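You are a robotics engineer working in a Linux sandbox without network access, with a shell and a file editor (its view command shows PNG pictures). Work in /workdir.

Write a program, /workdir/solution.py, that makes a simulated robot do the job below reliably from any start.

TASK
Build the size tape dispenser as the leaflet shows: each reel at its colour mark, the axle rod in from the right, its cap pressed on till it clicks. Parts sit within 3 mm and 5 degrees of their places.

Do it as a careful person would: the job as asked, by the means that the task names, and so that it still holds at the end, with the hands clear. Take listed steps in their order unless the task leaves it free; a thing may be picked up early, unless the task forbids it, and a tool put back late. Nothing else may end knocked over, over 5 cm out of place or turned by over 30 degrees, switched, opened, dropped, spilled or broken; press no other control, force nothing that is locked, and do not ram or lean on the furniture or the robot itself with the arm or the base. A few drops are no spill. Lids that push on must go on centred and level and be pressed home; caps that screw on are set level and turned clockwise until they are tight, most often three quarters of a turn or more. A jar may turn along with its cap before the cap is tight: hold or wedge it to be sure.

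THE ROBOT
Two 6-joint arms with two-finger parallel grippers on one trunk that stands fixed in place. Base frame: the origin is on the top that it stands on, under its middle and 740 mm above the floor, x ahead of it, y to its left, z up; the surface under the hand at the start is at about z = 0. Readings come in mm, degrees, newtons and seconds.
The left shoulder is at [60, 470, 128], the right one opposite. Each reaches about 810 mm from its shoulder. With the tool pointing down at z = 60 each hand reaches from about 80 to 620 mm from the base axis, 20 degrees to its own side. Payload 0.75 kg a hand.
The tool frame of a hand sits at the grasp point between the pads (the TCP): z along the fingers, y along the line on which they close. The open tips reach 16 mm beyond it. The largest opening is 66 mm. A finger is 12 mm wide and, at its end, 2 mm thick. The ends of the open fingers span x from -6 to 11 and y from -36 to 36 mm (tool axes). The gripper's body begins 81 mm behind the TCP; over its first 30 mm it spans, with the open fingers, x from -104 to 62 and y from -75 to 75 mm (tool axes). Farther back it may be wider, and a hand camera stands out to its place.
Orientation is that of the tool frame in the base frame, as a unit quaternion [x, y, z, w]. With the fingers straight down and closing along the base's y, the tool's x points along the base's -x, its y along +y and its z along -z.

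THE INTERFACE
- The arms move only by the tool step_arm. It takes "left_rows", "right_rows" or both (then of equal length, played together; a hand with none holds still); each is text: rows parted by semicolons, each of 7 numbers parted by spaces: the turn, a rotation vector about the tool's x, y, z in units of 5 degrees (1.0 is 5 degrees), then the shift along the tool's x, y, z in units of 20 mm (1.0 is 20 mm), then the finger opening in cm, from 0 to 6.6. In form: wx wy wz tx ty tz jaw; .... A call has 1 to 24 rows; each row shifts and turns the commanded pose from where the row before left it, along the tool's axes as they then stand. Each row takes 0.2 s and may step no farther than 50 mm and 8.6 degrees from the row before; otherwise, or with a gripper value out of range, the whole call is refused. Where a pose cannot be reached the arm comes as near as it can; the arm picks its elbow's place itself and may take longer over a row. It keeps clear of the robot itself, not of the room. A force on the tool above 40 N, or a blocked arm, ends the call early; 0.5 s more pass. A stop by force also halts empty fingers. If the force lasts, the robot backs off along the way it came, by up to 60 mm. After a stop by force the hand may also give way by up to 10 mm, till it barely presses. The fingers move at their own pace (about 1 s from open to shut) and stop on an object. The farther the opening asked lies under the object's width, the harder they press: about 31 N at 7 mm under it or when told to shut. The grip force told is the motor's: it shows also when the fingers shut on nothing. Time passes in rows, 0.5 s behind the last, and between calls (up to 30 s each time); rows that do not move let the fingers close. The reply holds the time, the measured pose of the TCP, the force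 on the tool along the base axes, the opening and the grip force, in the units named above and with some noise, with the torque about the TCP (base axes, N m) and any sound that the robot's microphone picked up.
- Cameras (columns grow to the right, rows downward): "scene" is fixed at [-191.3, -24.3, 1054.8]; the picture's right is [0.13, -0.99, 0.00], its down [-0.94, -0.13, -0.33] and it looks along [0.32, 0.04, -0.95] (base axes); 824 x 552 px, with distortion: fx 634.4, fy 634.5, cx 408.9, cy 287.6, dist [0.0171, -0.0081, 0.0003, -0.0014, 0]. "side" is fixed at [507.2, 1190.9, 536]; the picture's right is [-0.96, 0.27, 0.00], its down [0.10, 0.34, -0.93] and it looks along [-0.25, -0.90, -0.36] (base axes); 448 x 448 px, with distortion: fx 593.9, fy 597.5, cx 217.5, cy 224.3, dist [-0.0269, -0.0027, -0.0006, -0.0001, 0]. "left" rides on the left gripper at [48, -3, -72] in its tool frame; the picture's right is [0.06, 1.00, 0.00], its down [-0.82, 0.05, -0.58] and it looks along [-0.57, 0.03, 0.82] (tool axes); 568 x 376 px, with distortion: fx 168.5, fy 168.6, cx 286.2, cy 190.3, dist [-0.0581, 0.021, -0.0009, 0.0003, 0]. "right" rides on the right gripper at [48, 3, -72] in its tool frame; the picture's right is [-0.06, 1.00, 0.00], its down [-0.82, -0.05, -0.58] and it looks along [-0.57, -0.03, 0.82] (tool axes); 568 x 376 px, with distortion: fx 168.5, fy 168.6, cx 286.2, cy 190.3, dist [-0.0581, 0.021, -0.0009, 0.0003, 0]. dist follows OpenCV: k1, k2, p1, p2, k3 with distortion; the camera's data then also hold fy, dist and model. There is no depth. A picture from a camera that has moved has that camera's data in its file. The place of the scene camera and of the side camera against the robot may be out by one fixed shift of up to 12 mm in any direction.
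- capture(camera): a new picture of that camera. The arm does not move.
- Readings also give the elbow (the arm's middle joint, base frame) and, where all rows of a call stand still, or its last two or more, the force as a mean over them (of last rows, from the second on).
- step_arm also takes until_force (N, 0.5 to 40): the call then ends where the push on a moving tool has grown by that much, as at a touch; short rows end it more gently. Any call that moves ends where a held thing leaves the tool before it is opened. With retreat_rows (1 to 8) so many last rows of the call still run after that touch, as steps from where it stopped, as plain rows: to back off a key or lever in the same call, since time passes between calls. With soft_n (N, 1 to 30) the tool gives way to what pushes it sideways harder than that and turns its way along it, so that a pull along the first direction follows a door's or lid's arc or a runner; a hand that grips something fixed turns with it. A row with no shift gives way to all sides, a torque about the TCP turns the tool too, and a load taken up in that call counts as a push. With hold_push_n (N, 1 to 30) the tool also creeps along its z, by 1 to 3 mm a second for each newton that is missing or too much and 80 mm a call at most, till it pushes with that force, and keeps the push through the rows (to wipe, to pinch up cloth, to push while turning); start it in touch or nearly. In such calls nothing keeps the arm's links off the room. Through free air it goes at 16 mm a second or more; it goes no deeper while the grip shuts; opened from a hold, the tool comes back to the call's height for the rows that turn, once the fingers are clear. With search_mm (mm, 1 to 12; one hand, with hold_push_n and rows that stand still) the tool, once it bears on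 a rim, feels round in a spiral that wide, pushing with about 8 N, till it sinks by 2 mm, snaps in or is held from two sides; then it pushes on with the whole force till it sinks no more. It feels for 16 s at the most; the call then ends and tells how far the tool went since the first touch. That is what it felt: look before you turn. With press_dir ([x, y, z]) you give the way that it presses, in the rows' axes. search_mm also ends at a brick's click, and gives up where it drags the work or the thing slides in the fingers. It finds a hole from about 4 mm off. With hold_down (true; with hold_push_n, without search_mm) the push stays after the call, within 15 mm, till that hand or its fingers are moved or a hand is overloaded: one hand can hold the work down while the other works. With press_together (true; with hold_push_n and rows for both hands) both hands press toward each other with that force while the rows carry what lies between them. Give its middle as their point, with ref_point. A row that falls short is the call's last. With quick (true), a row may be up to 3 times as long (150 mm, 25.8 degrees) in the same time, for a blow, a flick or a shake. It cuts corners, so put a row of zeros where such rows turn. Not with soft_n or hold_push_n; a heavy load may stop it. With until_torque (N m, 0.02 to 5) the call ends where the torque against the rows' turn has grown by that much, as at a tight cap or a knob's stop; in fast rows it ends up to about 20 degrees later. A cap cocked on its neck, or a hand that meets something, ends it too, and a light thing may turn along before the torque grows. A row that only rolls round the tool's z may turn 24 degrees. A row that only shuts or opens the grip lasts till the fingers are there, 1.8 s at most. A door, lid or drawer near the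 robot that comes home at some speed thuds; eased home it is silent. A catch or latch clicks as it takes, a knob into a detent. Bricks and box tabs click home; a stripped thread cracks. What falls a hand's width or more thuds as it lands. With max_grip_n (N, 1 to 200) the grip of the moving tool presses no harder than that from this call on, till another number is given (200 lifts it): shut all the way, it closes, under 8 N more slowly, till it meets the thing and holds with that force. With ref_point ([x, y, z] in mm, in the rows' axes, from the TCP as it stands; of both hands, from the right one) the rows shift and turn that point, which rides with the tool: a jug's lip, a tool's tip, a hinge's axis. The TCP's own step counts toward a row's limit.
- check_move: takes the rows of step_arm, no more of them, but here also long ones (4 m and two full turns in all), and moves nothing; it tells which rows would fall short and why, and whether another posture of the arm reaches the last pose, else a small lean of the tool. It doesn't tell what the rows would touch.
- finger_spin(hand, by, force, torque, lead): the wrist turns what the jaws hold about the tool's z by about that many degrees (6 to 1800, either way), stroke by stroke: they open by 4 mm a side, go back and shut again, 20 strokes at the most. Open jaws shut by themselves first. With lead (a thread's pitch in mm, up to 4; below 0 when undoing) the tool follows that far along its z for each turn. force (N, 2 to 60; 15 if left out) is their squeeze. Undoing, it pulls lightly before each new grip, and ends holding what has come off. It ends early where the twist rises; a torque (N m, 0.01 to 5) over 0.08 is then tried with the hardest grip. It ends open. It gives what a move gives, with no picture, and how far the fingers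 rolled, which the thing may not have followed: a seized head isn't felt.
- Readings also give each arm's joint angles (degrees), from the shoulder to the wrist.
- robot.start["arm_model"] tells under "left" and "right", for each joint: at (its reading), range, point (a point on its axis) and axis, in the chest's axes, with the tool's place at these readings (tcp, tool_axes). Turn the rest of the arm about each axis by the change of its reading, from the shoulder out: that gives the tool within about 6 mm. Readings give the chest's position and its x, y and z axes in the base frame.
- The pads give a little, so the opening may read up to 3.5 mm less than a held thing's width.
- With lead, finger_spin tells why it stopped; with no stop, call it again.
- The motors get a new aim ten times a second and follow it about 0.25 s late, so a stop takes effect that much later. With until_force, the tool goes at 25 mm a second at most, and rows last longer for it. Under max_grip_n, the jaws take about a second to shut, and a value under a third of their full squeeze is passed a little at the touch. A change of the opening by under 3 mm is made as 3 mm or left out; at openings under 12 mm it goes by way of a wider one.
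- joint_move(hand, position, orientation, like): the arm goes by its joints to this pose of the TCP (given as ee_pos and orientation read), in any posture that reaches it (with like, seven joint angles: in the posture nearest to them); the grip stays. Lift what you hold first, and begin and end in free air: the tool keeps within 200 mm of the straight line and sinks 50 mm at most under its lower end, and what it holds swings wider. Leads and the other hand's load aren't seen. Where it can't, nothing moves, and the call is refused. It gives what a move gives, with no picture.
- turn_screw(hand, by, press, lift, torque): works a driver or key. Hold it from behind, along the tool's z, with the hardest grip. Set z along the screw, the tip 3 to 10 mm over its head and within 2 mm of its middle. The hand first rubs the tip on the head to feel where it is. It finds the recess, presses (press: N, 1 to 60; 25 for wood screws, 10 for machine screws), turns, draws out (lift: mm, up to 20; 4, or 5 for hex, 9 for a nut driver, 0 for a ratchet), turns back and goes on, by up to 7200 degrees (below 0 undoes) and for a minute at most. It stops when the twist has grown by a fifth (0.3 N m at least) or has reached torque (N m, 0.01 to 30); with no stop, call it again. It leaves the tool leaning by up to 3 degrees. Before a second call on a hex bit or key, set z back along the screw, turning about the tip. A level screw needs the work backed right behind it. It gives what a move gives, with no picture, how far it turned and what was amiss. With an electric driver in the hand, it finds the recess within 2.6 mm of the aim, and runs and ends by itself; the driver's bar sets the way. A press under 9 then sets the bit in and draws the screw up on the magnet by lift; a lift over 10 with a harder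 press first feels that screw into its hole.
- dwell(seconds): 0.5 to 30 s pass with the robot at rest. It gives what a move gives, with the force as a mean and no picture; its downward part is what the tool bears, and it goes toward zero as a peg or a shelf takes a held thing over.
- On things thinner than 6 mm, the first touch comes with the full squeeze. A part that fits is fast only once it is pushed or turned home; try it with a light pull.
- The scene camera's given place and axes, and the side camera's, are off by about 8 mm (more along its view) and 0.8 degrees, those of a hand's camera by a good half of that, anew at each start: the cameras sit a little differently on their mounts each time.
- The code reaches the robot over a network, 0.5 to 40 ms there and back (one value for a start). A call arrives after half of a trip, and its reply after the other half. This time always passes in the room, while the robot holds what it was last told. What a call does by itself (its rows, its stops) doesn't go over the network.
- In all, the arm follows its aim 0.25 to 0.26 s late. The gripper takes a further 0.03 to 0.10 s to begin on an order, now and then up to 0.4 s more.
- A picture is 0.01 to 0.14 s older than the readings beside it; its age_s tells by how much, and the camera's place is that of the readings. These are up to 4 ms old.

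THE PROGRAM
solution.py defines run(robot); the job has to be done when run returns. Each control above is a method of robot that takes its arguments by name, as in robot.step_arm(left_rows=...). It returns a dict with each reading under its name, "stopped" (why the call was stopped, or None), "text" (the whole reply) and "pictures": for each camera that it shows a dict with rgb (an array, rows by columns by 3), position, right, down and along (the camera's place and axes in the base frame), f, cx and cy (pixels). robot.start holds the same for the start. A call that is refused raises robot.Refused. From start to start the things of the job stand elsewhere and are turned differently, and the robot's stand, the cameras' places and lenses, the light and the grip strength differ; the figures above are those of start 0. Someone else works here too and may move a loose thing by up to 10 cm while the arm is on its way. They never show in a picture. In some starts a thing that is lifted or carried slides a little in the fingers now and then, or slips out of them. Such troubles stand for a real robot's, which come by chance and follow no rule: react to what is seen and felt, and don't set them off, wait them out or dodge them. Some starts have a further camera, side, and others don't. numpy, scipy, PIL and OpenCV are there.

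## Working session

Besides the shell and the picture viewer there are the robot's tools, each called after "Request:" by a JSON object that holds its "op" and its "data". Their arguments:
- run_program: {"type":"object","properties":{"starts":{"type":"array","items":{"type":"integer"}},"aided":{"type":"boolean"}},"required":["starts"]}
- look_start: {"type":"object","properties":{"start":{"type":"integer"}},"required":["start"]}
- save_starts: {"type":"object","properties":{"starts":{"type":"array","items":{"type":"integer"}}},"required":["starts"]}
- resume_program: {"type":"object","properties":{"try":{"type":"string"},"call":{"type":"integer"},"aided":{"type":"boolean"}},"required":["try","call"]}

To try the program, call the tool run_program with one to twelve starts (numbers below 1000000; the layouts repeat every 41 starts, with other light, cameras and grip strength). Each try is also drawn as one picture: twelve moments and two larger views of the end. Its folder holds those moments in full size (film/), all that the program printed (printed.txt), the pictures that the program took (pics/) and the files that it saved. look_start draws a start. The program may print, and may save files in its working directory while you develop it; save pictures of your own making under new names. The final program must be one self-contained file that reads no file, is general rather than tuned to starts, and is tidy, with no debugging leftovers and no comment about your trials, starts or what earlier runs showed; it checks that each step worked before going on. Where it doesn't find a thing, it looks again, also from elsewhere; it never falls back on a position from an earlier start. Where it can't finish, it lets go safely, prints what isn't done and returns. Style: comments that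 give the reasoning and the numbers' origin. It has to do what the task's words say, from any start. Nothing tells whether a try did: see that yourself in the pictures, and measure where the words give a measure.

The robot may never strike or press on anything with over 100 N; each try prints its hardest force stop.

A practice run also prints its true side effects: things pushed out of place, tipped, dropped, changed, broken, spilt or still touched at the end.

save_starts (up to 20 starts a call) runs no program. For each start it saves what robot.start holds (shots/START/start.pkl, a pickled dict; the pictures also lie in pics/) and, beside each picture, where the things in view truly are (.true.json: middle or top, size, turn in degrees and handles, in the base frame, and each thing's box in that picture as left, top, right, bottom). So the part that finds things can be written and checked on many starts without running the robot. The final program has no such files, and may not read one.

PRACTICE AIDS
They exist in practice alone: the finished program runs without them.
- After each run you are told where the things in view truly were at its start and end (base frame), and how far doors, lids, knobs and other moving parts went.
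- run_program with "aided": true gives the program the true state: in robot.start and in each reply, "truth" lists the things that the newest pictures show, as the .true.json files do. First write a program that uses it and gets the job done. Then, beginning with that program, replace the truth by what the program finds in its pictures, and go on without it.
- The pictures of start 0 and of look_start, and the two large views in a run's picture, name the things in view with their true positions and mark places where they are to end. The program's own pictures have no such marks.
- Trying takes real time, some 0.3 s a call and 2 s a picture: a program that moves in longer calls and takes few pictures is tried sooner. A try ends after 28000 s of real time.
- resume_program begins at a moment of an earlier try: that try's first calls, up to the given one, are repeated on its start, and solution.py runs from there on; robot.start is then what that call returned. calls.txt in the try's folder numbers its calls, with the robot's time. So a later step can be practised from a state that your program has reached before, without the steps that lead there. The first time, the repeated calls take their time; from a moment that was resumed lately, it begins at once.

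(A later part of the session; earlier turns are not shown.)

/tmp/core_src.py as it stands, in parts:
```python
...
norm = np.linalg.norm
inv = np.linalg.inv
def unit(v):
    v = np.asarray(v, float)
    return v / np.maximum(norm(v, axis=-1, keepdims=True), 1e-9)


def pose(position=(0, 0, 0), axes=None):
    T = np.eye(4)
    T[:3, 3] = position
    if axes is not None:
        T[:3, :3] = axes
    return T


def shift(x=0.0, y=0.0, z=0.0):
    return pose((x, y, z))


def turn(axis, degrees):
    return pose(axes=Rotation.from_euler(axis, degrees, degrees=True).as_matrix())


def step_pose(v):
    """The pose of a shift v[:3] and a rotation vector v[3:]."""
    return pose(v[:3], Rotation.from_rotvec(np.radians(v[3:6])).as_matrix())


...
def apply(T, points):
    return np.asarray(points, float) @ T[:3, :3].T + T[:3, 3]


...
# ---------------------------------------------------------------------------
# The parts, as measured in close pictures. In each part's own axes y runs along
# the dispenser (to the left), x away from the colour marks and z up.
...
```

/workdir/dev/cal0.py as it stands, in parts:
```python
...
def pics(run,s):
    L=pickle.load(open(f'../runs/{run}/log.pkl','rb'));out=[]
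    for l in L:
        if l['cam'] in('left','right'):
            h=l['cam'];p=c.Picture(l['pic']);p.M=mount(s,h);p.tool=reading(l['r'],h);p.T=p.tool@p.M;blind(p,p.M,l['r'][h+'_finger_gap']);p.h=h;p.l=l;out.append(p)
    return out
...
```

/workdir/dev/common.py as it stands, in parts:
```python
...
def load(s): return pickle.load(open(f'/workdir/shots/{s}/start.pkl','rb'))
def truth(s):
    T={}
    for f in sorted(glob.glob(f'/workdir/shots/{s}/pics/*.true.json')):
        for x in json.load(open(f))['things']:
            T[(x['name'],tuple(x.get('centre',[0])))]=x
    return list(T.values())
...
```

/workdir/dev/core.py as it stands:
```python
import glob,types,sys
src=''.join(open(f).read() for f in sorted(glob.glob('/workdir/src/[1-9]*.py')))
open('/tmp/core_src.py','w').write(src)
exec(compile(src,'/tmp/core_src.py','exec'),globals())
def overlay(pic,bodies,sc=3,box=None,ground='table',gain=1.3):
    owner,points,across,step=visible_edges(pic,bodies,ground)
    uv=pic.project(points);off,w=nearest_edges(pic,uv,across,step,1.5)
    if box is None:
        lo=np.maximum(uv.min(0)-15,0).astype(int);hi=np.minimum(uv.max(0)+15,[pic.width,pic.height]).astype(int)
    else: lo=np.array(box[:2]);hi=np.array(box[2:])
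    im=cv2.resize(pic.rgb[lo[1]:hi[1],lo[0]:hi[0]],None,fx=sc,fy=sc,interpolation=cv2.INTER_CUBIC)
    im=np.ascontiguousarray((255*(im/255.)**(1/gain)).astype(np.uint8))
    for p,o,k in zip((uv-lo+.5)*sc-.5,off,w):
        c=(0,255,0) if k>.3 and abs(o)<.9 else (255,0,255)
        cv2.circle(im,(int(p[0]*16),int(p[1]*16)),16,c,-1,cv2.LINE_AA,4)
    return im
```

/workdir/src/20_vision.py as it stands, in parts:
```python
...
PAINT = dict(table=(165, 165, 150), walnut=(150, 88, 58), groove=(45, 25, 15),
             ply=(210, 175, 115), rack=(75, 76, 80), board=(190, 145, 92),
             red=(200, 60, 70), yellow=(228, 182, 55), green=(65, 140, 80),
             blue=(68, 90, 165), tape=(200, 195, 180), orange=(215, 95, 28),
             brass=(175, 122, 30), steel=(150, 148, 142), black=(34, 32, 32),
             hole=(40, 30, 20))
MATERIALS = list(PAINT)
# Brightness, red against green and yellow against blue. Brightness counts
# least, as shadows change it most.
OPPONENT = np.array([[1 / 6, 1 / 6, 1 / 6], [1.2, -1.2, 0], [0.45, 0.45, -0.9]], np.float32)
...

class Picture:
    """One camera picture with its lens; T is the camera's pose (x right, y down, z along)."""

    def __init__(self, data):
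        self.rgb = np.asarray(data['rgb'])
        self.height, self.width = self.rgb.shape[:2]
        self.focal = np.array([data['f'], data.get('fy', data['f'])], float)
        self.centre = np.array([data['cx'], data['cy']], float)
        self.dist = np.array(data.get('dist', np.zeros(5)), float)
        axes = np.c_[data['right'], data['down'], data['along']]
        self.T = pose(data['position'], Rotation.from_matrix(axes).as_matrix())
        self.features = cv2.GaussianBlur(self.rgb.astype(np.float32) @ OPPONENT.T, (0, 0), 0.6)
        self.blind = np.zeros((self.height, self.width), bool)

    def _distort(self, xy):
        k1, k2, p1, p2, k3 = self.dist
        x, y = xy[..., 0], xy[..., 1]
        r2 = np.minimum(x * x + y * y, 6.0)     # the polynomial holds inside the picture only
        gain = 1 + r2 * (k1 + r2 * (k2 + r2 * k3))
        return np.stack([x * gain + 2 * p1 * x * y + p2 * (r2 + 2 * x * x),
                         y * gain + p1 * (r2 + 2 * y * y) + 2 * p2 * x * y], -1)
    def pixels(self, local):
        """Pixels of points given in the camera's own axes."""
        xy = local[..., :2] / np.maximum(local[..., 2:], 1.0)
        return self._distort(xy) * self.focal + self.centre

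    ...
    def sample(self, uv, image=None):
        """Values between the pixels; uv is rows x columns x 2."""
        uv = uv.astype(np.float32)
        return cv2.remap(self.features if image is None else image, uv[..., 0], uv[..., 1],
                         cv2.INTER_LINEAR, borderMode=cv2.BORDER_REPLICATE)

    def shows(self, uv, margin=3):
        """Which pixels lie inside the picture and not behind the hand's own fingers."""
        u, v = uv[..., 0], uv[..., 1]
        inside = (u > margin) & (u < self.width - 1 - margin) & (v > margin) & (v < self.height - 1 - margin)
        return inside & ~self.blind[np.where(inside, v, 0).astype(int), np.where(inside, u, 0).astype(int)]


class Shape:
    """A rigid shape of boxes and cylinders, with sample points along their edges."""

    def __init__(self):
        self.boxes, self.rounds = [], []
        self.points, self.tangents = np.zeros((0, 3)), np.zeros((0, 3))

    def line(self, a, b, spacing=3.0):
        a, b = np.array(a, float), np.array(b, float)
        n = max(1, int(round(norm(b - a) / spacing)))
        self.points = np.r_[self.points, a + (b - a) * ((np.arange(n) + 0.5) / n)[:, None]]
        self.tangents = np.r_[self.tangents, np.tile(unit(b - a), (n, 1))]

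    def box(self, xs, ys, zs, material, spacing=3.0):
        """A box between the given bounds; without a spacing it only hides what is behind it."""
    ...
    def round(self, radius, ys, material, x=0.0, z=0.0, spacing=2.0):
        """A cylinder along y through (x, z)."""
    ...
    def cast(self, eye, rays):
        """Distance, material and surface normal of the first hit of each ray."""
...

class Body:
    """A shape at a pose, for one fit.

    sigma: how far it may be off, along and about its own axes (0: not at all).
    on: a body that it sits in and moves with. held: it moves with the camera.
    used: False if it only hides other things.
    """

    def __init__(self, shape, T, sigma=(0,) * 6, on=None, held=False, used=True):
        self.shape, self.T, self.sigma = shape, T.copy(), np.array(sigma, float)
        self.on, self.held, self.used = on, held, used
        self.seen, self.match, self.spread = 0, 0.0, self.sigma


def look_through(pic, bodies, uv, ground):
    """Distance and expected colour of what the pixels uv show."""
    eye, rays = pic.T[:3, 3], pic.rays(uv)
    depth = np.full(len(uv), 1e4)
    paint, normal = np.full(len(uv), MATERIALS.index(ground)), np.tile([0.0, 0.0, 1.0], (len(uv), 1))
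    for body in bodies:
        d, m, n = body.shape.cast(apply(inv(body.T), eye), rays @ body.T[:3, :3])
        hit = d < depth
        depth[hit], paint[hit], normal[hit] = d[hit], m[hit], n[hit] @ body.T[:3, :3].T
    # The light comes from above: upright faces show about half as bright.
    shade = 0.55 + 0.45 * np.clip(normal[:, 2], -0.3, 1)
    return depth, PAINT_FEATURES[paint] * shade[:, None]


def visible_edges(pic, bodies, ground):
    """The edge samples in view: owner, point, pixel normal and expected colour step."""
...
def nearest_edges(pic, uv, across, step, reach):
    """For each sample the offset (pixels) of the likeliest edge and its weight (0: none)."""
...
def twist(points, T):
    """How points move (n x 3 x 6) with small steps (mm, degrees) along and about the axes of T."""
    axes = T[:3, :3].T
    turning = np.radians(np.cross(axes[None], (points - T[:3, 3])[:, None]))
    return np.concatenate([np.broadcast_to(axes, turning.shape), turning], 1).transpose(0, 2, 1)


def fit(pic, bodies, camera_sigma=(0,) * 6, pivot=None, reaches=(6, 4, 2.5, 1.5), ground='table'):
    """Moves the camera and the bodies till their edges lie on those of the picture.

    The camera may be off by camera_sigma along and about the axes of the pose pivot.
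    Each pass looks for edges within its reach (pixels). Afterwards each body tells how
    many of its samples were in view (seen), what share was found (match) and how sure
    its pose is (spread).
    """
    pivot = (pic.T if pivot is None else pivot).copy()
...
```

View /workdir/v/a.png

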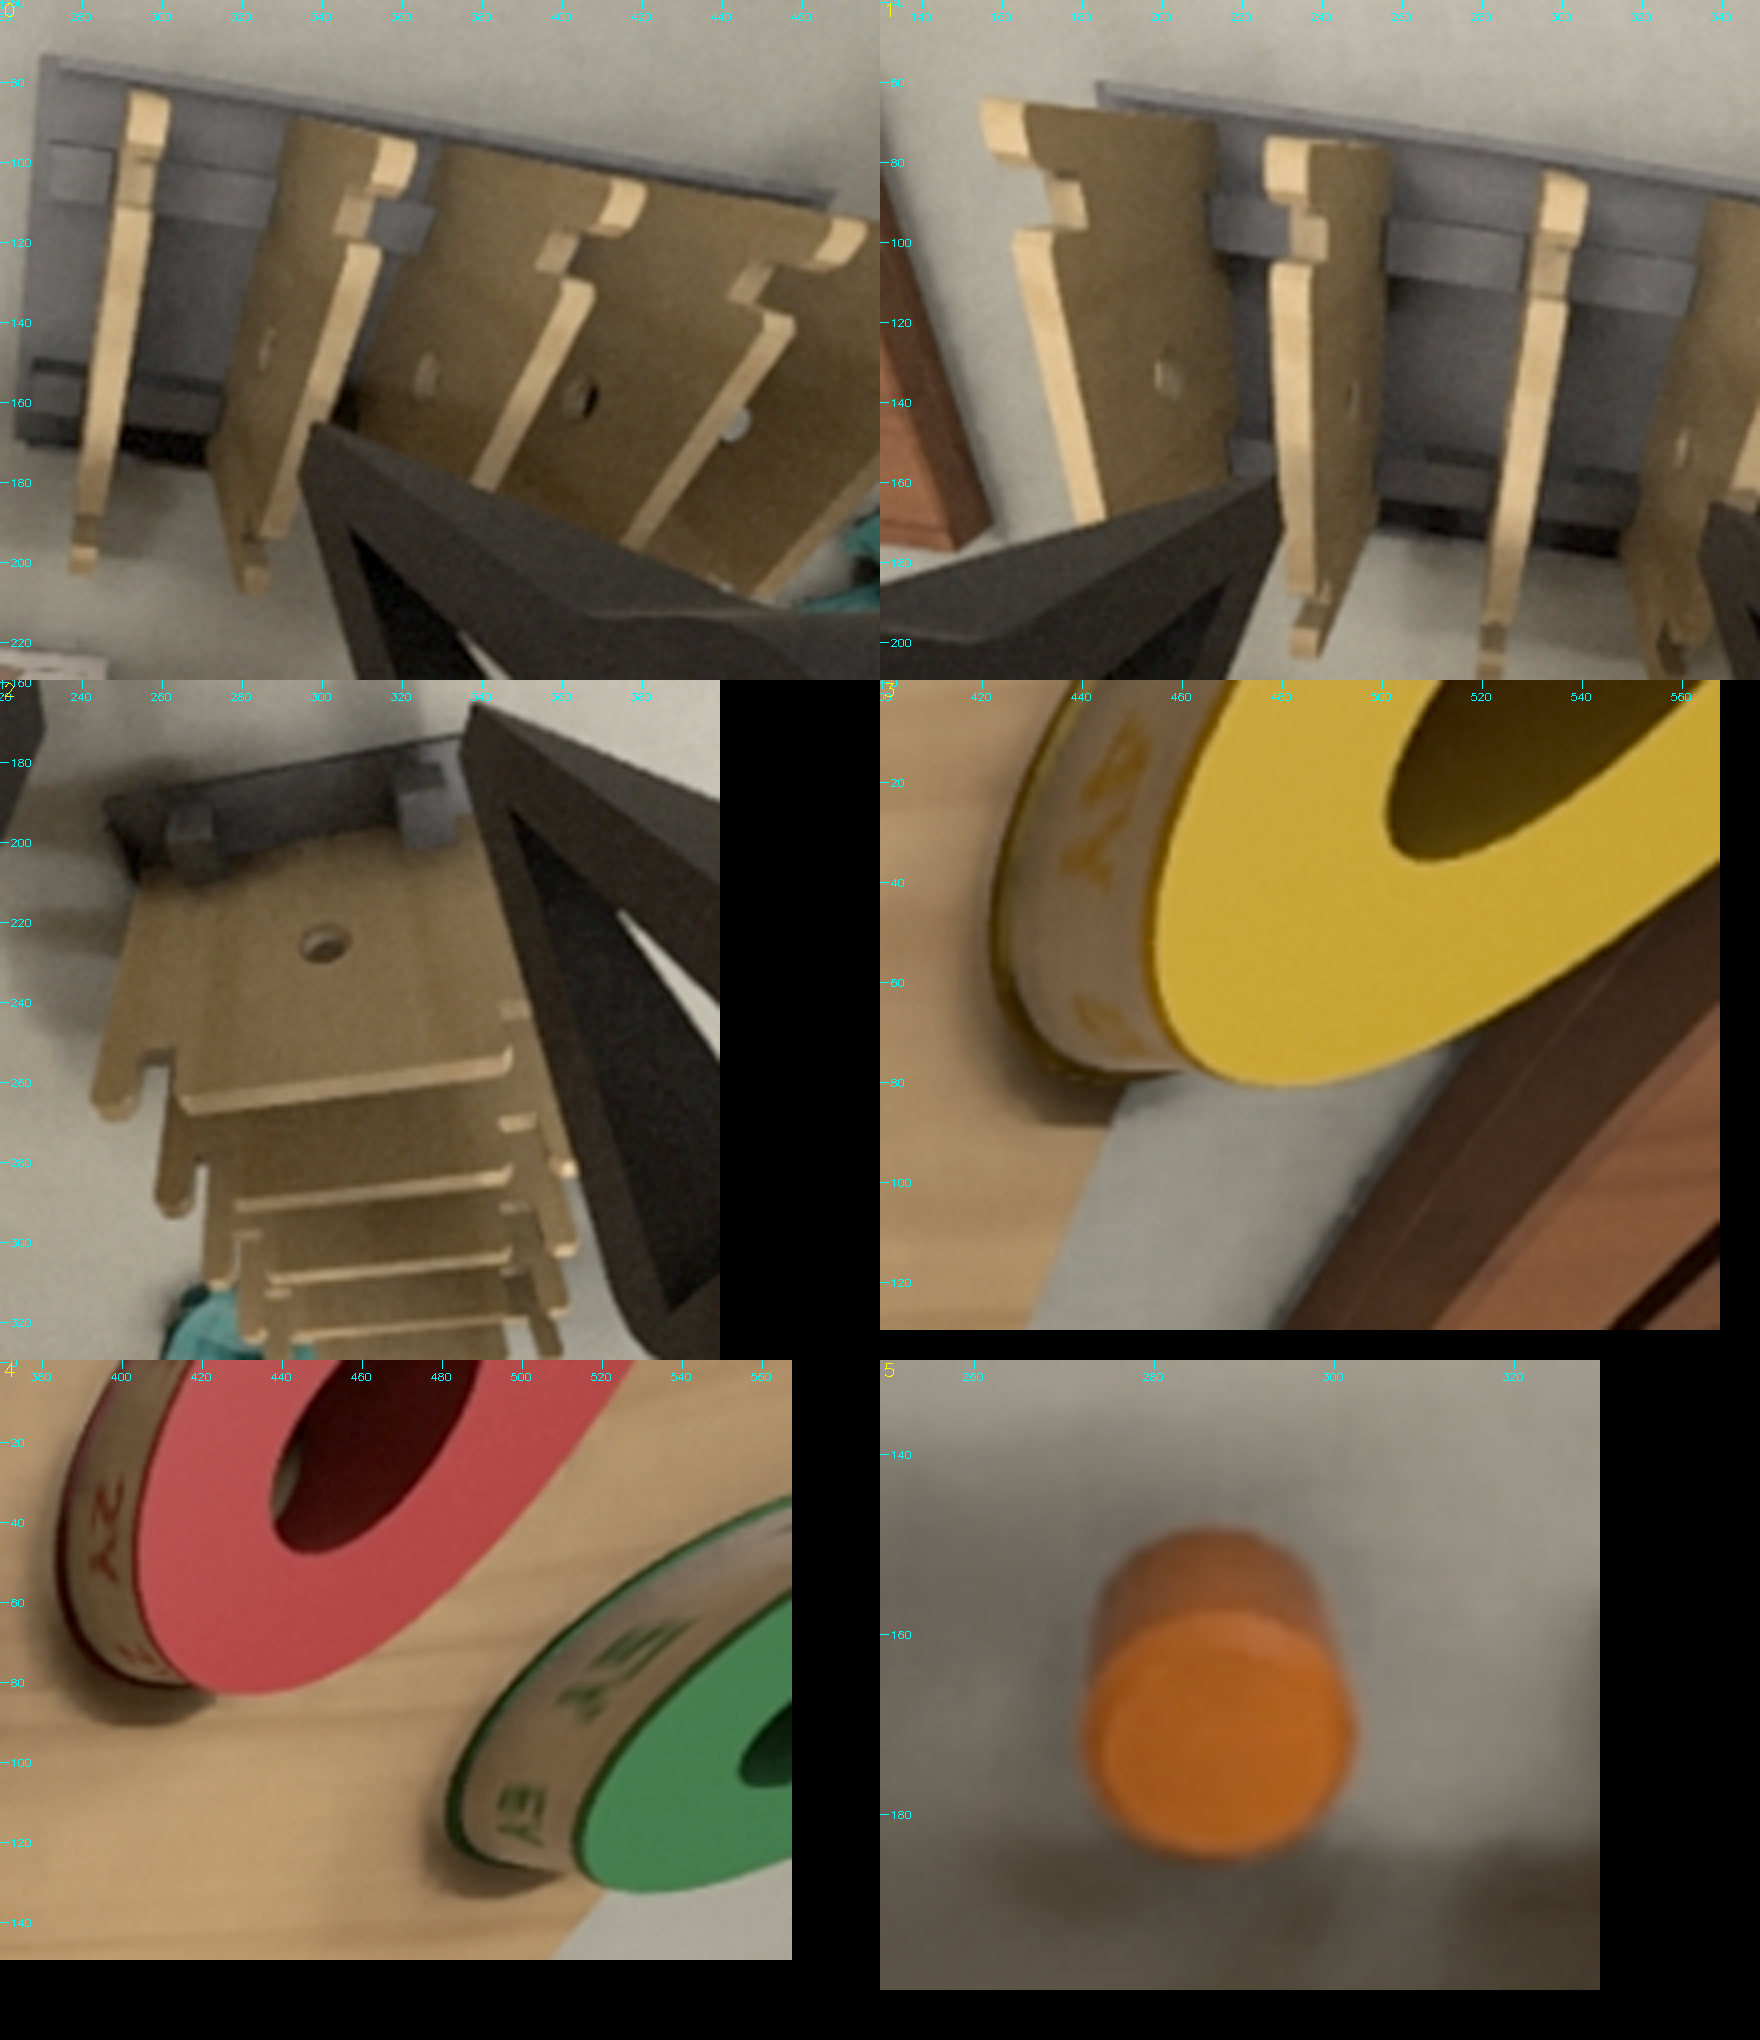

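```bash
cd /workdir; cp src/20_vision.py dev/old_vision.py; cp src/30_shapes.py dev/old_shapes.py; python - <<'E'
s=open('src/20_vision.py').read()
head=s[:s.index('class Body:')]
head=head.replace('''        self.blind = np.zeros((self.height, self.width), bool)
''','''        self.blind = np.zeros((self.height, self.width), bool)
        # A fit may move the camera by about sigma along and about the axes of pivot.
        self.pivot, self.sigma = self.T.copy(), np.zeros(6)
        self._tints = None

    def move(self, M):
        self.T, self.pivot = M @ self.T, M @ self.pivot
''').replace('''        self.T = pose(data['position'], Rotation.from_matrix(axes).as_matrix())
        self.features = cv2.GaussianBlur(self.rgb.astype(np.float32) @ OPPONENT.T, (0, 0), 0.6)
''','''        self.T = pose(data['position'], Rotation.from_matrix(axes).as_matrix())
        self.features = cv2.GaussianBlur(self.rgb.astype(np.float32) @ OPPONENT.T, (0, 0), 0.6)
''').replace('''

class Shape:''','''
    def tints(self):
        """Log brightness and log colour ratios, balanced so that the grey table has its usual colour."""
        if self._tints is None:
            tints, table = tint_of(cv2.GaussianBlur(self.rgb, (0, 0), 0.8)), tint_of(PAINT['table'])
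            grid = np.stack(np.meshgrid(np.arange(0, 480, 12), np.arange(-480, 481, 12), [0]), -1).reshape(-1, 3)
            grid = grid[(grid - self.T[:3, 3]) @ self.T[:3, 2] > 20]
            uv = self.project(grid)
            u, v = uv[self.shows(uv)].astype(int).T
            grey = tints[v, u]
            grey = grey[(norm(grey[:, 1:] - table[1:], axis=1) < 0.22) & (grey[:, 0] > table[0] - 0.6)]
            self._tints = tints + (table - np.median(grey, 0) if len(grey) > 40 else 0)
        return self._tints


class Shape:''').replace('''

class Picture:''','''

def tint_of(rgb):
    rgb = np.log(np.asarray(rgb, np.float32) + 10)
    return np.stack([rgb.mean(-1), rgb[..., 0] - rgb[..., 1], rgb[..., 1] - rgb[..., 2]], -1)


class Picture:''')
mid=s[s.index('def look_through'):s.index('def fit(')]
new=head+'''class Body:
    """A shape at a pose, for one fit.

    sigma: how far it may be off, along and about its own axes (0: not at all).
    on: a body that it sits in, or a picture whose hand holds it; it moves with that.
    used: False if it only hides other things.
    """

    def __init__(self, shape, T, sigma=(0,) * 6, on=None, used=True):
        self.shape, self.T, self.sigma = shape, T.copy(), np.array(sigma, float)
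        self.on, self.used = on, used
        self.seen, self.match, self.spread = 0, 0.0, self.sigma

    @property
    def pivot(self):
        return self.T

    def move(self, M):
        self.T = M @ self.T


'''+mid+'''def move_all(things, steps):
    """Moves each picture and body by its own step and by that of what carries it."""
    moves = [t.pivot @ step_pose(step) @ inv(t.pivot) for t, step in zip(things, steps)]
    for thing, move in zip(things, moves):
        carrier = getattr(thing, 'on', None)
        thing.move(moves[things.index(carrier)] @ move if carrier in things else move)


def fit(pictures, bodies, reaches=(6, 4, 2.5, 1.5), ground='table'):
    """Moves the cameras and the bodies till the bodies' edges lie on those of the pictures.

    Each pass looks for edges within its reach (pixels). Afterwards each body tells how
    many of its samples were in view (seen), what share was found (match) and how sure
    its pose is (spread, covariance).
    """
    things = pictures + bodies
    sigma = np.concatenate([t.sigma for t in things])
    free = sigma > 0
    total = np.zeros(len(sigma))
    for reach in reaches:
        parts = []
        for pic in pictures:
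            owner, points, across, step = visible_edges(pic, bodies, ground)
            if len(owner) == 0:
                continue
            uv = pic.project(points)
            slope = np.stack([((pic.project(points + 0.1 * e) - uv) * across).sum(1) * 10 for e in np.eye(3)], 1)
            J = np.zeros((len(uv), len(things), 6))
            J[:, things.index(pic)] = -np.einsum('nc,ncd->nd', slope, twist(points, pic.pivot))
            for i, body in enumerate(bodies):
                mine = owner == i
                for moved in (body, body.on):
                    if moved in things:
                        J[mine, things.index(moved)] += np.einsum('nc,ncd->nd', slope[mine],
                                                                  twist(points[mine], moved.pivot))
            parts.append((owner, J.reshape(len(uv), -1)[:, free], *nearest_edges(pic, uv, across, step, reach)))
        if not parts:
            break
        owner, J, offset, weight = map(np.concatenate, zip(*parts))
        x = np.zeros(free.sum())
        # Neighbouring samples err alike, so each counts as if it were 1.2 pixels unsure.
        for width in reach * np.array([1.0, 0.6, 0.4, 0.3, 0.3, 0.3]):
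            w = weight / (1 + ((offset - J @ x) / max(width, 0.5)) ** 2) ** 2 / 1.2 ** 2
            H = (J.T * w) @ J + np.diag(sigma[free] ** -2.0)
            x = np.linalg.solve(H, (J.T * w) @ offset - total[free] / sigma[free] ** 2)
        change, covariance = np.zeros(len(sigma)), np.zeros((len(sigma), len(sigma)))
        change[free], covariance[np.ix_(free, free)] = x, inv(H)
        total += change
        move_all(things, change.reshape(-1, 6))
        for i, thing in enumerate(things):
            thing.covariance = covariance[6 * i:6 * i + 6, 6 * i:6 * i + 6]
            thing.spread = np.sqrt(np.diag(thing.covariance))
        found = (weight > 0.3) & (np.abs(offset - J @ x) < 0.9)
        for i, body in enumerate(bodies):
            body.seen = int((owner == i).sum())
            body.match = found[owner == i].sum() / max(body.seen, 1)


def search(pic, bodies, ground='table', tries=2500):
    """Brings the camera and the first body near their fit from far off: random trial poses,
    narrowed down on ever sharper copies of the picture. Bodies that sit in the first go along."""
    main = bodies[0]
    riders = [i for i, b in enumerate(bodies) if b is main or b.on is main]
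    owner, points, across, step = visible_edges(pic, bodies, ground)
    random = np.random.default_rng(0)
    index = random.permutation(np.flatnonzero(np.isin(owner, riders)))[:260]
    if len(index) < 6:
        return
    points, across, step = points[index], across[index], step[index]
    sigma = np.r_[pic.sigma * (main.on is not pic), main.sigma]

    def moves(trials, T):
        M = np.tile(np.eye(4), (len(trials), 1, 1))
        M[:, :3, :3], M[:, :3, 3] = Rotation.from_rotvec(np.radians(trials[:, 3:])).as_matrix(), trials[:, :3]
        return T @ M @ inv(T)

    def project(trials):
        M = inv(moves(trials[:, :6], pic.pivot) @ pic.T) @ moves(trials[:, 6:], main.T)
        return pic.pixels(points @ M[:, :3, :3].transpose(0, 2, 1) + M[:, None, :3, 3])

    trials = np.r_[np.zeros((1, 12)), 1.2 * random.normal(size=(tries, 12))] * (sigma > 0)
    # The blur matches the spacing of the trials, in pixels.
    scatter = np.median(norm(project(trials[1:200] * sigma) - pic.project(points), axis=2))
    for width in (0.45, 0.25, 0.14, 0.08, 0.04):
        blur = float(np.clip(0.45 * width * scatter, 0.8, 4.0))
        image = cv2.GaussianBlur(pic.features, (0, 0), blur)
        uv = project(trials * sigma)
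        low, high = pic.sample(uv - 1.2 * blur * across, image), pic.sample(uv + 1.2 * blur * across, image)
        light = 95 / (15 + np.maximum(low[..., 0], high[..., 0]))
        strength = ((high - low) * unit(step)).sum(2) * light / np.sqrt(45 * norm(step, axis=1))
        score = np.where(pic.shows(uv, 1), np.clip(strength, -0.2, 0.6), 0.05).mean(1) - 0.001 * (trials ** 2).sum(1)
        best = trials[np.argsort(-score)[:40]]
        trials = np.r_[best, np.repeat(best, tries // 80, 0)]
        trials[40:] += 0.6 * width * random.normal(size=trials[40:].shape) * (sigma > 0)
    steps = np.zeros((1 + len(bodies), 6))
    steps[:2] = (best[0] * sigma).reshape(2, 6)
    move_all([pic] + bodies, steps)


def likeness(tints, material):
    """From 0 to 1: how much tints look like the material, lit or in shade."""
    paint = tint_of(PAINT[material])
    off = tints - paint
    bright = np.maximum(np.maximum(off[..., 0] - 0.2, -0.7 - off[..., 0]), 0) / 0.2
    # Strong colours fade or deepen with the light far more than their hue changes.
    depth, hue = norm(paint[1:]), unit(paint[1:] + 1e-3)
    along = off[..., 1:] @ hue / (0.08 + 0.27 * depth)
    aside = off[..., 1:] @ np.array([-hue[1], hue[0]]) / (0.07 + 0.07 * depth)
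    return np.exp(-0.5 * (bright ** 2 + along ** 2 + aside ** 2)).astype(np.float32)


def spot(pic, shape, T, level, radius, yaws=(0,), cell=2.0, most=3):
    """Looks for a shape within radius of the pose T, turned about the upright by any of yaws.

    The picture is flattened onto the plane at height level and compared with the shape's
    colours, which also have to end at its outline. Gives the best few as (score, pose).
    """
    extent = int(norm(shape.points, axis=1).max() * 1.25 / cell) + 6
    span = extent + int(radius / cell)
    steps = np.arange(-span, span + 1) * cell
    ground = np.stack(np.meshgrid(T[0, 3] + steps, T[1, 3] + steps, [level], indexing='ij'), -1)[:, :, 0]
    eye, uv = pic.T[:3, 3], pic.project(ground)
    shown = (pic.shows(uv, 1) & ((ground - eye) @ pic.T[:3, 2] > 20)).astype(np.float32)
    tints = pic.sample(uv, pic.tints())
    middle = slice(span - extent, span + extent + 1)
    rays = unit(ground[middle, middle] - eye).reshape(-1, 3)
    maps, scores, poses = {}, [], []

    def total(image, mask):
        return cv2.matchTemplate(image, mask.astype(np.float32), cv2.TM_CCORR)

    for yaw in yaws:
        poses.append(pose(T[:3, 3], (turn('z', yaw) @ T)[:3, :3]))
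        depth, paint, _ = shape.cast(apply(inv(poses[-1]), eye), rays @ poses[-1][:3, :3])
        paint = np.where(np.isfinite(depth), paint, -1).reshape(2 * extent + 1, -1)
        counts = {m: (paint == i).sum() for i, m in enumerate(MATERIALS) if m not in VAGUE and (paint == i).any()}
        if not counts:
            return []
        for m in counts:
            if m not in maps:
                maps[m] = likeness(tints, m) * shown
        inner = np.isin(paint, [MATERIALS.index(m) for m in counts])
        away = cv2.distanceTransform((paint < 0).astype(np.uint8), cv2.DIST_L2, 3) * cell
        rim = (away > 3) & (away < 12)
        # What is out of view counts for nothing, but at least half has to be in view.
        inside = sum(total(maps[m], paint == MATERIALS.index(m)) for m in counts)
        inside /= np.maximum(total(shown, inner), 0.5 * inner.sum()) + 0.1 * inner.sum()
        outside = total(maps[max(counts, key=counts.get)], rim) / np.maximum(total(shown, rim), 0.3 * rim.sum())
        scores.append(inside - outside)
    turned, score = np.argmax(scores, 0), np.max(scores, 0)
    x, y = np.meshgrid(*[steps[extent:len(steps) - extent]] * 2, indexing='ij')
    score[np.hypot(x, y) > radius + cell] = -1
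    found = []
    for _ in range(most):
        k = np.unravel_index(score.argmax(), score.shape)
        if score[k] > 0.1:
            found.append((float(score[k]), shift(x[k], y[k]) @ poses[turned[k]]))
        score[np.hypot(x - x[k], y - y[k]) < 22] = -1
    return found
'''
new=new.replace("MATERIALS = list(PAINT)\n","MATERIALS = list(PAINT)\nVAGUE = ('groove', 'hole', 'tape', 'steel')     # no colour to go by\n")
open('src/20_vision.py','w').write(new)
E
cat > src/30_shapes.py <<'E'


# ---------------------------------------------------------------------------
# The parts, as measured in close pictures. In each part's own axes y runs along
# the dispenser (to the left), x away from the colour marks and z up.
# ---------------------------------------------------------------------------

COLOURS = ('red', 'yellow', 'green', 'blue')
SLOTS = (84, 42, 0, -42, -84)           # y of the base's slots, and of the holder's
BAYS = dict(zip(COLOURS, (63, 21, -21, -63)))
AXLE_X, AXLE_Z = 4.0, 48.0              # the line of the dividers' holes, in the base's axes


def make_base(H=21.0, C=1.5, F=8.0, W=3.4, X0=-46.5, X1=54.5, L0=-63.0, L1=-49.5, LW=16.5, RX=21.0, RW=3.5, RL=15.0, RH=27):
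    s = Shape()
    s.box((-64, 64), (-110, 110), (0, F - 0.1), 'walnut')
    s.box((X0, X1), (-100, 100), (F - 0.1, F), 'groove', None)
    s.box((-64, X0 - C), (-110, 110), (F, H), 'walnut').box((X1 + C, 64), (-110, 110), (F, H), 'walnut')
    s.box((X0 - C, X0), (-110, 110), (F, H - C), 'walnut', None).box((X1, X1 + C), (-110, 110), (F, H - C), 'walnut', None)
    ys = np.r_[-110, (np.arange(-84, 85, 42)[:, None] + [-W, W]).ravel(), 110].reshape(-1, 2)
    for y0, y1 in ys:
        s.box((X0, X1), (y0, y1), (F, H - C), 'walnut', None)
        s.box((X0 - C, X1 + C), (y0 + C * (y0 > -110), y1 - C * (y1 < 110)), (H - C, H), 'walnut', None)
    for y in (-110, 110):
        s.line((X0, y, H), (X1, y, H))
    for y in range(-84, 85, 42):
        s.box((X0, X1), (y - W, y + W), (F, H - C), 'groove')
    for colour, y in zip(COLOURS, (63, 21, -21, -63)):
        s.box((L0, L1), (y - LW, y + LW), (H, H + 0.02), colour, 2.0)
        for x in (4 - RX, 4 + RX):
            s.box((x - RW, x + RW), (y - RL, y + RL), (H, RH), 'walnut')
    return s


def make_divider(N0=33.7, N1=42.3, ND=13.0, C=1.5, TOP=35.0, W=50.0, HR=6.0, TH=3.0):
    """About the middle of its hole."""
    s = Shape()
    s.box((-W, W), (-TH, TH), (-40, TOP - ND), 'ply', 2.0)
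    for x0, x1 in ((-W, -N1), (-N0, N0), (N1, W)):
        s.box((x0, x1), (-TH, TH), (TOP - ND, TOP - C), 'ply', None)
        s.box((x0 + C, x1 - C), (-TH, TH), (TOP - C, TOP), 'ply', None)
        for y in (-TH, TH):
            s.line((x0 + C, y, TOP), (x1 - C, y, TOP), 2.0)
            for x in (x0, x1):
                s.line((x, y, TOP - ND), (x, y, TOP - C), 2.0)
        for x in (x0, x1):
            s.line((x, -TH, TOP - C), (x, TH, TOP - C), 1.5)
    return s.round(HR, (-TH - 0.02, TH + 0.02), 'hole')


def make_holder(X=30.0, W=6.0, H=19.0, P=5.0, G=3.4, E=105.0):
    s = Shape().box((-55, 55), (-110, 110), (0, P), 'rack')
    for y0, y1 in np.r_[-E, (np.arange(-84, 85, 42)[:, None] + [-G, G]).ravel(), E].reshape(-1, 2):
        for x in (-X, X):
            s.box((x - W, x + W), (y0, y1), (P, H), 'rack', None)
    return s


def make_reel(colour, R=28.0, F=1.5, RT=27.0, RH=10.0):
    s = Shape().round(R, (-12, F - 12), colour).round(R, (12 - F, 12), colour)
    return s.round(RT, (F - 12, 12 - F), 'tape').round(RH, (-12.02, 12.02), 'hole')


def make_cap(R=11.0, H=10.0):
    """Its opening faces -y."""
    return Shape().round(R, (-H, H), 'orange', spacing=1.2)


def make_rod():
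    """About the face of its knob."""
    return Shape().round(12, (-18, 0), 'black', spacing=1.5).round(4, (0, 178), 'steel').round(2.5, (178, 188), 'steel')


def make_roller():
    return Shape().round(8, (-100, -90), 'brass').round(4, (-90, 90), 'brass').round(8, (90, 100), 'brass')


def make_rack():
    """The holder with its dividers, as one blot of colour."""
    s = Shape().box((-55, 55), (-110, 110), (0, 5), 'rack')
    for y in SLOTS:
        s.box((-50, 50), (y - 3, y + 3), (5, 80), 'ply')
    return s


BASE, DIVIDER, HOLDER, FULL_HOLDER = make_base(), make_divider(), make_holder(), make_rack()
CAP, ROD, ROLLER = make_cap(), make_rod(), make_roller()
REELS = {colour: make_reel(colour) for colour in COLOURS}
BOARD = Shape().box((-115, 115), (-140, 140), (0, 8), 'board')
LYING = turn('x', 90)       # a reel or the cap with its axis upright
E
cd dev; python - <<'E'
s=open('cal0.py').read()
s=s.replace("p.T=p.tool@p.M;","p.T=p.tool@p.M;p.pivot=p.tool.copy();")
open('cal0.py','w').write(s)
E
cat > t.py <<'E'
from common import *
import core as c,time
out=[]
for s in range(0,40):
    p=c.Picture(load(s)['pictures']['scene']);T=truth(s);t0=time.time()
    def tr(n): return np.array([x['centre'][:2]+[x['yaw']+90] for x in T if n in x['name']])
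    def rep(n,f,lab=None):
        t=tr(n)
        if n=='divider' and len(t): t=t.mean(0)[None]
        return (lab or n)+' '+' '.join('%.2f/%d'%(sc,np.linalg.norm(t[:,:2]-P[:2,3],axis=1).min() if len(t) else -1) for sc,P in f[:3 if n=='roller' else 2])
    o=[rep('base',c.spot(p,c.BASE,c.shift(300,0,0),21,250,range(-45,46,9),4,2)),rep('divider',c.spot(p,c.FULL_HOLDER,c.shift(300,280,0),45,250,range(-30,31,10),3,1),'hold')]
    for col in c.COLOURS: o.append(rep('size tape reel',c.spot(p,c.REELS[col],c.shift(300,-150,16)@c.LYING,28,420,cell=3),col[0]))
    o.append(rep('cap',c.spot(p,c.CAP,c.shift(400,-200,14)@c.LYING,18,400)))
    o.append(rep('roller',c.spot(p,c.ROLLER,c.shift(300,-350,26)@c.turn('z',90),26,200,range(-12,13,2))))
    print(s,' | '.join(o),'%.1f'%(time.time()-t0))
E
python t.py
```

```text
0 base 0.62/3 0.49/26 | hold 0.25/80 | r 0.46/1 | y 0.61/2 0.15/207 | g 0.66/2 0.12/23 | b 0.55/3 0.16/20 | cap 0.55/2 0.11/309 | roller 0.39/3 0.39/3 0.31/25 1.5
1 base 0.30/3 0.26/53 | hold 0.16/123 | r 0.44/5 | y 0.70/3 0.15/25 | g 0.64/3 0.18/23 | b 0.57/5 0.11/25 | cap  | roller 0.26/4 0.24/67 0.24/27 1.5
2 base 0.20/5 0.20/24 | hold 0.19/127 | r 0.56/13 | y 0.71/8 0.12/206 | g 0.71/9 | b 0.67/11 | cap 0.61/14 0.17/467 | roller 0.46/12 0.45/21 0.40/13 1.4
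3 base 0.36/6 0.27/32 | hold 0.13/13 | r 0.42/7 | y 0.54/7 | g 0.45/8 | b 0.60/9 | cap 0.46/8 0.14/397 | roller 0.27/9 0.22/16 0.21/8 1.4
4 base 0.58/12 0.42/19 | hold 0.26/16 | r 0.48/14 | y 0.69/15 0.13/221 | g 0.69/14 | b 0.63/15 | cap 0.14/385 0.14/377 | roller 0.40/18 0.35/17 0.34/28 1.4
5 base 0.52/8 0.37/21 | hold 0.28/13 | r 0.48/5 | y 0.71/5 0.14/242 | g 0.68/5 | b 0.61/11 | cap 0.55/4 | roller 0.42/5 0.39/5 0.34/17 1.4
6 base 0.55/13 0.39/16 | hold 0.48/21 | r 0.47/13 0.10/221 | y 0.67/13 0.13/229 | g 0.69/11 0.11/12 | b 0.60/13 | cap 0.49/15 0.14/464 | roller 0.42/12 0.41/12 0.34/12 1.5
7 base 0.60/7 0.42/31 | hold 0.19/230 | r 0.48/3 | y 0.69/3 0.15/175 | g 0.67/3 | b 0.64/4 | cap 0.13/1 | roller 0.41/1 0.40/1 0.33/21 1.5
8 base 0.49/10 0.33/42 | hold 0.16/229 | r 0.26/9 0.13/21 | y 0.67/7 0.12/88 | g 0.60/7 | b 0.66/9 | cap 0.47/7 0.12/424 | roller 0.18/8 0.18/31 0.17/81 1.5
9 base 0.42/18 0.33/32 | hold 0.20/256 | r 0.46/15 | y 0.60/15 0.11/94 | g 0.56/15 | b 0.64/13 | cap 0.49/16 0.14/398 | roller 0.33/14 0.26/18 0.26/36 1.4
10 base 0.60/16 0.39/25 | hold 0.24/17 | r 0.48/15 | y 0.64/13 0.15/260 | g 0.67/15 | b 0.65/14 | cap 0.54/16 | roller 0.40/15 0.37/15 0.34/7 1.4
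11 base 0.61/8 0.41/28 | hold 0.29/11 | r 0.49/8 | y 0.70/7 0.13/231 | g 0.69/7 | b 0.60/7 | cap 0.43/8 0.11/303 | roller 0.45/7 0.40/22 0.37/5 1.4
12 base 0.54/3 0.37/23 | hold 0.20/3 | r 0.44/4 0.10/209 | y 0.70/1 0.12/196 | g 0.63/5 | b 0.57/4 | cap 0.56/6 0.15/380 | roller 0.42/7 0.41/7 0.34/20 1.5
13 base 0.48/17 0.37/37 | hold 0.23/15 | r 0.43/17 0.11/215 | y 0.70/17 0.12/238 | g 0.66/18 0.14/14 | b 0.63/15 | cap 0.53/16 0.15/395 | roller 0.38/18 0.38/17 0.30/39 1.5
14 base 0.60/10 0.39/32 | hold 0.20/11 | r 0.46/15 | y 0.69/14 0.14/129 | g 0.66/14 | b 0.54/11 | cap 0.53/16 | roller 0.28/15 0.27/48 0.26/15 1.4
15 base 0.51/10 0.36/27 | hold 0.23/16 | r 0.49/9 | y 0.66/11 0.13/223 | g 0.70/13 0.12/12 | b 0.64/12 | cap 0.55/7 0.14/480 | roller 0.41/9 0.40/8 0.33/29 1.5
16 base 0.52/11 0.37/27 | hold 0.25/15 | r 0.49/11 | y 0.70/9 0.13/195 | g 0.71/12 | b 0.58/8 | cap 0.51/13 0.15/391 | roller 0.41/10 0.35/28 0.33/22 1.5
17 base 0.46/13 0.36/22 | hold 0.17/18 | r 0.40/13 | y 0.74/8 0.12/141 | g 0.70/13 | b 0.53/12 | cap 0.54/8 0.17/382 | roller 0.40/12 0.30/29 0.30/20 1.5
18 base 0.57/12 0.43/33 | hold 0.32/13 | r 0.54/11 | y 0.70/10 0.14/196 | g 0.75/9 0.12/31 | b 0.53/11 | cap 0.20/18 0.10/343 | roller 0.50/12 0.44/11 0.41/20 1.4
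19 base 0.67/12 0.47/25 | hold 0.43/11 | r 0.50/15 0.10/264 | y 0.71/11 0.13/174 | g 0.69/13 | b 0.57/13 | cap 0.54/13 0.17/457 | roller 0.48/16 0.45/14 0.39/31 1.4
20 base 0.16/35 0.16/20 | hold 0.28/38 | r 0.54/27 | y 0.70/27 0.14/191 | g 0.74/24 | b 0.58/27 | cap 0.60/28 0.16/394 | roller 0.43/29 0.43/14 0.35/29 1.4
21 base 0.29/23 0.27/44 | hold 0.29/15 | r 0.39/20 | y 0.68/19 0.11/85 | g 0.63/19 | b 0.63/19 | cap 0.49/22 0.13/350 | roller 0.28/22 0.28/20 0.28/86 1.5
22 base 0.44/9 0.39/33 | hold 0.19/5 | r 0.49/18 | y 0.74/15 0.14/182 | g 0.70/17 0.13/5 | b 0.68/17 | cap 0.56/18 0.18/390 | roller 0.47/19 0.44/20 0.39/40 1.5
23 base 0.49/20 0.38/46 | hold 0.18/30 | r 0.48/25 | y 0.73/23 0.13/208 | g 0.71/24 | b 0.57/24 | cap 0.57/24 0.12/276 | roller 0.46/25 0.46/23 0.39/21 1.4
24 base 0.26/6 0.24/30 | hold 0.29/10 | r 0.48/2 | y 0.73/7 0.13/177 | g 0.70/5 | b 0.59/2 | cap 0.52/8 0.16/405 | roller 0.38/3 0.37/33 0.33/4 1.4
25 base 0.62/2 0.48/22 | hold 0.44/2 | r 0.53/6 | y 0.70/4 0.13/202 | g 0.69/5 | b 0.63/6 | cap 0.50/8 0.15/454 | roller 0.42/9 0.40/7 0.32/31 1.5
26 base 0.33/24 0.27/47 | hold 0.31/28 | r 0.54/10 | y 0.62/17 0.11/71 | g 0.62/14 | b 0.70/12 | cap 0.52/12 0.17/442 | roller 0.43/7 0.42/7 0.41/33 1.5
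27 base 0.59/5 0.41/29 | hold 0.20/4 | r 0.48/6 | y 0.68/7 0.14/235 | g 0.63/6 | b 0.65/5 | cap 0.14/324 | roller 0.24/5 0.23/50 0.23/18 1.5
28 base 0.61/6 0.41/18 | hold 0.22/4 | r 0.51/7 | y 0.73/7 0.14/207 | g 0.69/5 | b 0.63/8 | cap 0.60/6 0.10/286 | roller 0.48/8 0.47/8 0.39/26 1.5
29 base 0.57/9 0.37/33 | hold 0.19/216 | r 0.46/5 | y 0.72/6 0.14/204 | g 0.71/6 | b 0.62/4 | cap 0.54/4 | roller 0.36/4 0.35/31 0.32/3 1.5
30 base 0.57/9 0.43/29 | hold 0.20/184 | r 0.48/13 | y 0.61/12 0.14/209 | g 0.68/12 | b 0.65/9 | cap 0.57/14 0.11/301 | roller 0.40/14 0.39/14 0.33/19 1.4
31 base 0.21/12 0.19/41 | hold 0.26/16 | r 0.46/10 0.13/314 | y 0.67/8 0.13/14 | g 0.34/10 0.22/12 | b 0.57/9 0.10/13 | cap 0.45/15 0.16/359 | roller 0.27/12 0.25/10 0.22/29 1.4
32 base 0.38/19 0.35/15 | hold 0.26/26 | r 0.34/18 | y 0.66/19 0.14/237 | g 0.71/17 | b 0.56/21 | cap 0.20/21 0.17/267 | roller 0.37/18 0.37/24 0.30/44 1.3
33 base 0.44/8 0.34/17 | hold 0.19/6 | r 0.48/12 | y 0.70/13 0.12/216 | g 0.73/11 | b 0.57/12 | cap 0.53/13 0.17/374 | roller 0.34/13 0.27/21 0.27/12 1.3
34 base 0.51/16 0.35/40 | hold 0.18/6 | r 0.52/23 0.10/258 | y 0.75/20 0.13/193 | g 0.72/21 | b 0.58/22 | cap 0.60/23 0.14/394 | roller 0.36/24 0.32/36 0.30/15 1.4
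35 base 0.23/3 0.23/40 | hold 0.20/245 | r 0.43/7 | y 0.68/4 | g 0.59/5 | b 0.63/6 | cap 0.55/5 0.11/435 | roller 0.30/5 0.27/6 0.25/74 1.4
36 base 0.35/18 0.32/10 | hold 0.29/30 | r 0.49/19 | y 0.68/19 0.14/207 | g 0.70/19 | b 0.60/15 | cap 0.57/20 0.16/426 | roller 0.42/17 0.40/17 0.33/7 1.4
37 base 0.21/23 0.21/39 | hold 0.20/55 | r 0.48/14 | y 0.71/12 0.15/85 | g 0.65/13 | b 0.67/14 | cap 0.56/13 0.14/399 | roller 0.25/14 0.25/13 0.18/11 1.4
38 base 0.27/26 0.23/22 | hold 0.21/17 | r 0.45/29 0.20/7 | y 0.69/28 0.25/10 | g 0.63/28 0.30/8 | b 0.41/26 0.16/9 | cap 0.54/30 0.13/218 | roller 0.35/32 0.35/12 0.27/35 1.4
39 base 0.49/8 0.33/36 | hold 0.18/11 | r 0.47/5 | y 0.67/8 0.12/200 | g 0.68/6 | b 0.61/6 | cap 0.60/5 0.17/431 | roller 0.43/6 0.40/6 0.34/23 1.5
```

```bash
cd /workdir/dev; cat > t.py <<'E'
from common import *
import core as c,time
from collections import defaultdict
D=defaultdict(list)
for s in range(0,40):
  for cam in('scene','right','left'):
    p=c.Picture(load(s)['pictures'][cam]);T=truth(s)
    def g(name,T0,pts):
        uv=p.project(c.apply(T0,pts))[None]
        if p.shows(uv).all(): D[name,cam!='scene'].append(np.median(p.sample(uv,p.tints())[0],0))
    a=np.linspace(0,6.28,12)
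    for col in c.COLOURS:
        f=c.spot(p,c.REELS[col],c.shift(300,-150,16)@c.LYING,28,300,cell=3)
        if f and f[0][0]>.35: g(col,f[0][1],np.c_[19*np.cos(a),12+0*a,19*np.sin(a)])
    f=c.spot(p,c.CAP,c.shift(450,-250,14)@c.LYING,18,200)
    if f and f[0][0]>.35: g('orange',f[0][1],np.c_[4*np.cos(a),4+0*a,4*np.sin(a)])
    f=c.spot(p,c.BASE,c.shift(300,0,0),21,150,range(-27,28,9),4,2)
    if f and f[0][0]>.45: g('walnut',f[0][1],[[x,y,21] for x in(-35,4,40) for y in(-63,-21,21,63)])
    f=c.spot(p,c.BOARD,c.shift(300,-300,0),8,100,range(-5,6,5),4,2)
    if f and f[0][0]>.25: g('board',f[0][1],[[x,y,8] for x in(-100,-50,4,50,100) for y in(0,40,80,120)])
    f=c.spot(p,c.ROLLER,c.shift(300,-350,26)@c.turn('z',90),26,100,range(-6,7,2))
    if f and f[0][0]>.35: g('brass',f[0][1],[[0,y,0] for y in range(-90,90,10)])
for k in sorted(D):
    m=np.median(D[k],0);r=m[0]+(2*m[1]+m[2])/3
    print(k,len(D[k]),m,np.std(D[k],0),'paint',c.tint_of(c.PAINT[k[0]]),(np.exp([r,r-m[1],r-m[1]-m[2]])-10).round())
E
python t.py
```

```text
('blue', False) 40 [ 4.6  -0.31 -0.5 ] [0.06 0.05 0.03] paint [ 4.71 -0.25 -0.56] [ 58.  83. 143.]
('blue', True) 29 [ 4.87 -0.23 -0.45] [0.14 0.06 0.04] paint [ 4.71 -0.25 -0.56] [ 86. 111. 180.]
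('board', False) 38 [4.79 0.21 0.37] [0.07 0.01 0.01] paint [4.99 0.25 0.42] [147. 117.  78.]
('board', True) 40 [4.89 0.2  0.34] [0.1  0.03 0.06] paint [4.99 0.25 0.42] [160. 130.  89.]
('brass', False) 29 [4.12 0.31 0.92] [0.13 0.02 0.05] paint [4.6  0.34 1.19] [93. 65. 20.]
('brass', True) 17 [4.35 0.28 0.84] [0.21 0.03 0.06] paint [4.6  0.34 1.19] [114.  83.  30.]
('green', False) 39 [ 4.45 -0.66  0.5 ] [0.09 0.05 0.03] paint [ 4.61 -0.69  0.51] [ 55. 115.  66.]
('green', True) 72 [ 4.55 -0.68  0.49] [0.16 0.06 0.04] paint [ 4.61 -0.69  0.51] [ 61. 130.  76.]
('orange', False) 34 [4.41 0.67 1.03] [0.12 0.02 0.1 ] paint [4.57 0.76 1.02] [172.  83.  23.]
('orange', True) 46 [4.58 0.64 0.9 ] [0.13 0.02 0.09] paint [4.57 0.76 1.02] [192.  96.  33.]
('red', False) 38 [ 4.43  1.12 -0.01] [0.12 0.06 0.01] paint [ 4.66  1.1  -0.13] [167.  48.  48.]
('red', True) 69 [ 4.53  1.08 -0.02] [0.2  0.13 0.01] paint [ 4.66  1.1  -0.13] [179.  54.  56.]
('walnut', False) 24 [4.57 0.41 0.33] [0.05 0.02 0.02] paint [4.63 0.49 0.37] [131.  84.  57.]
('walnut', True) 64 [4.7  0.4  0.34] [0.17 0.03 0.05] paint [4.63 0.49 0.37] [152.  98.  67.]
('yellow', False) 40 [4.95 0.2  1.06] [0.06 0.01 0.1 ] paint [4.97 0.21 1.08] [219. 178.  55.]
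('yellow', True) 33 [5.06 0.19 0.99] [0.12 0.02 0.17] paint [4.97 0.21 1.08] [240. 195.  67.]
```

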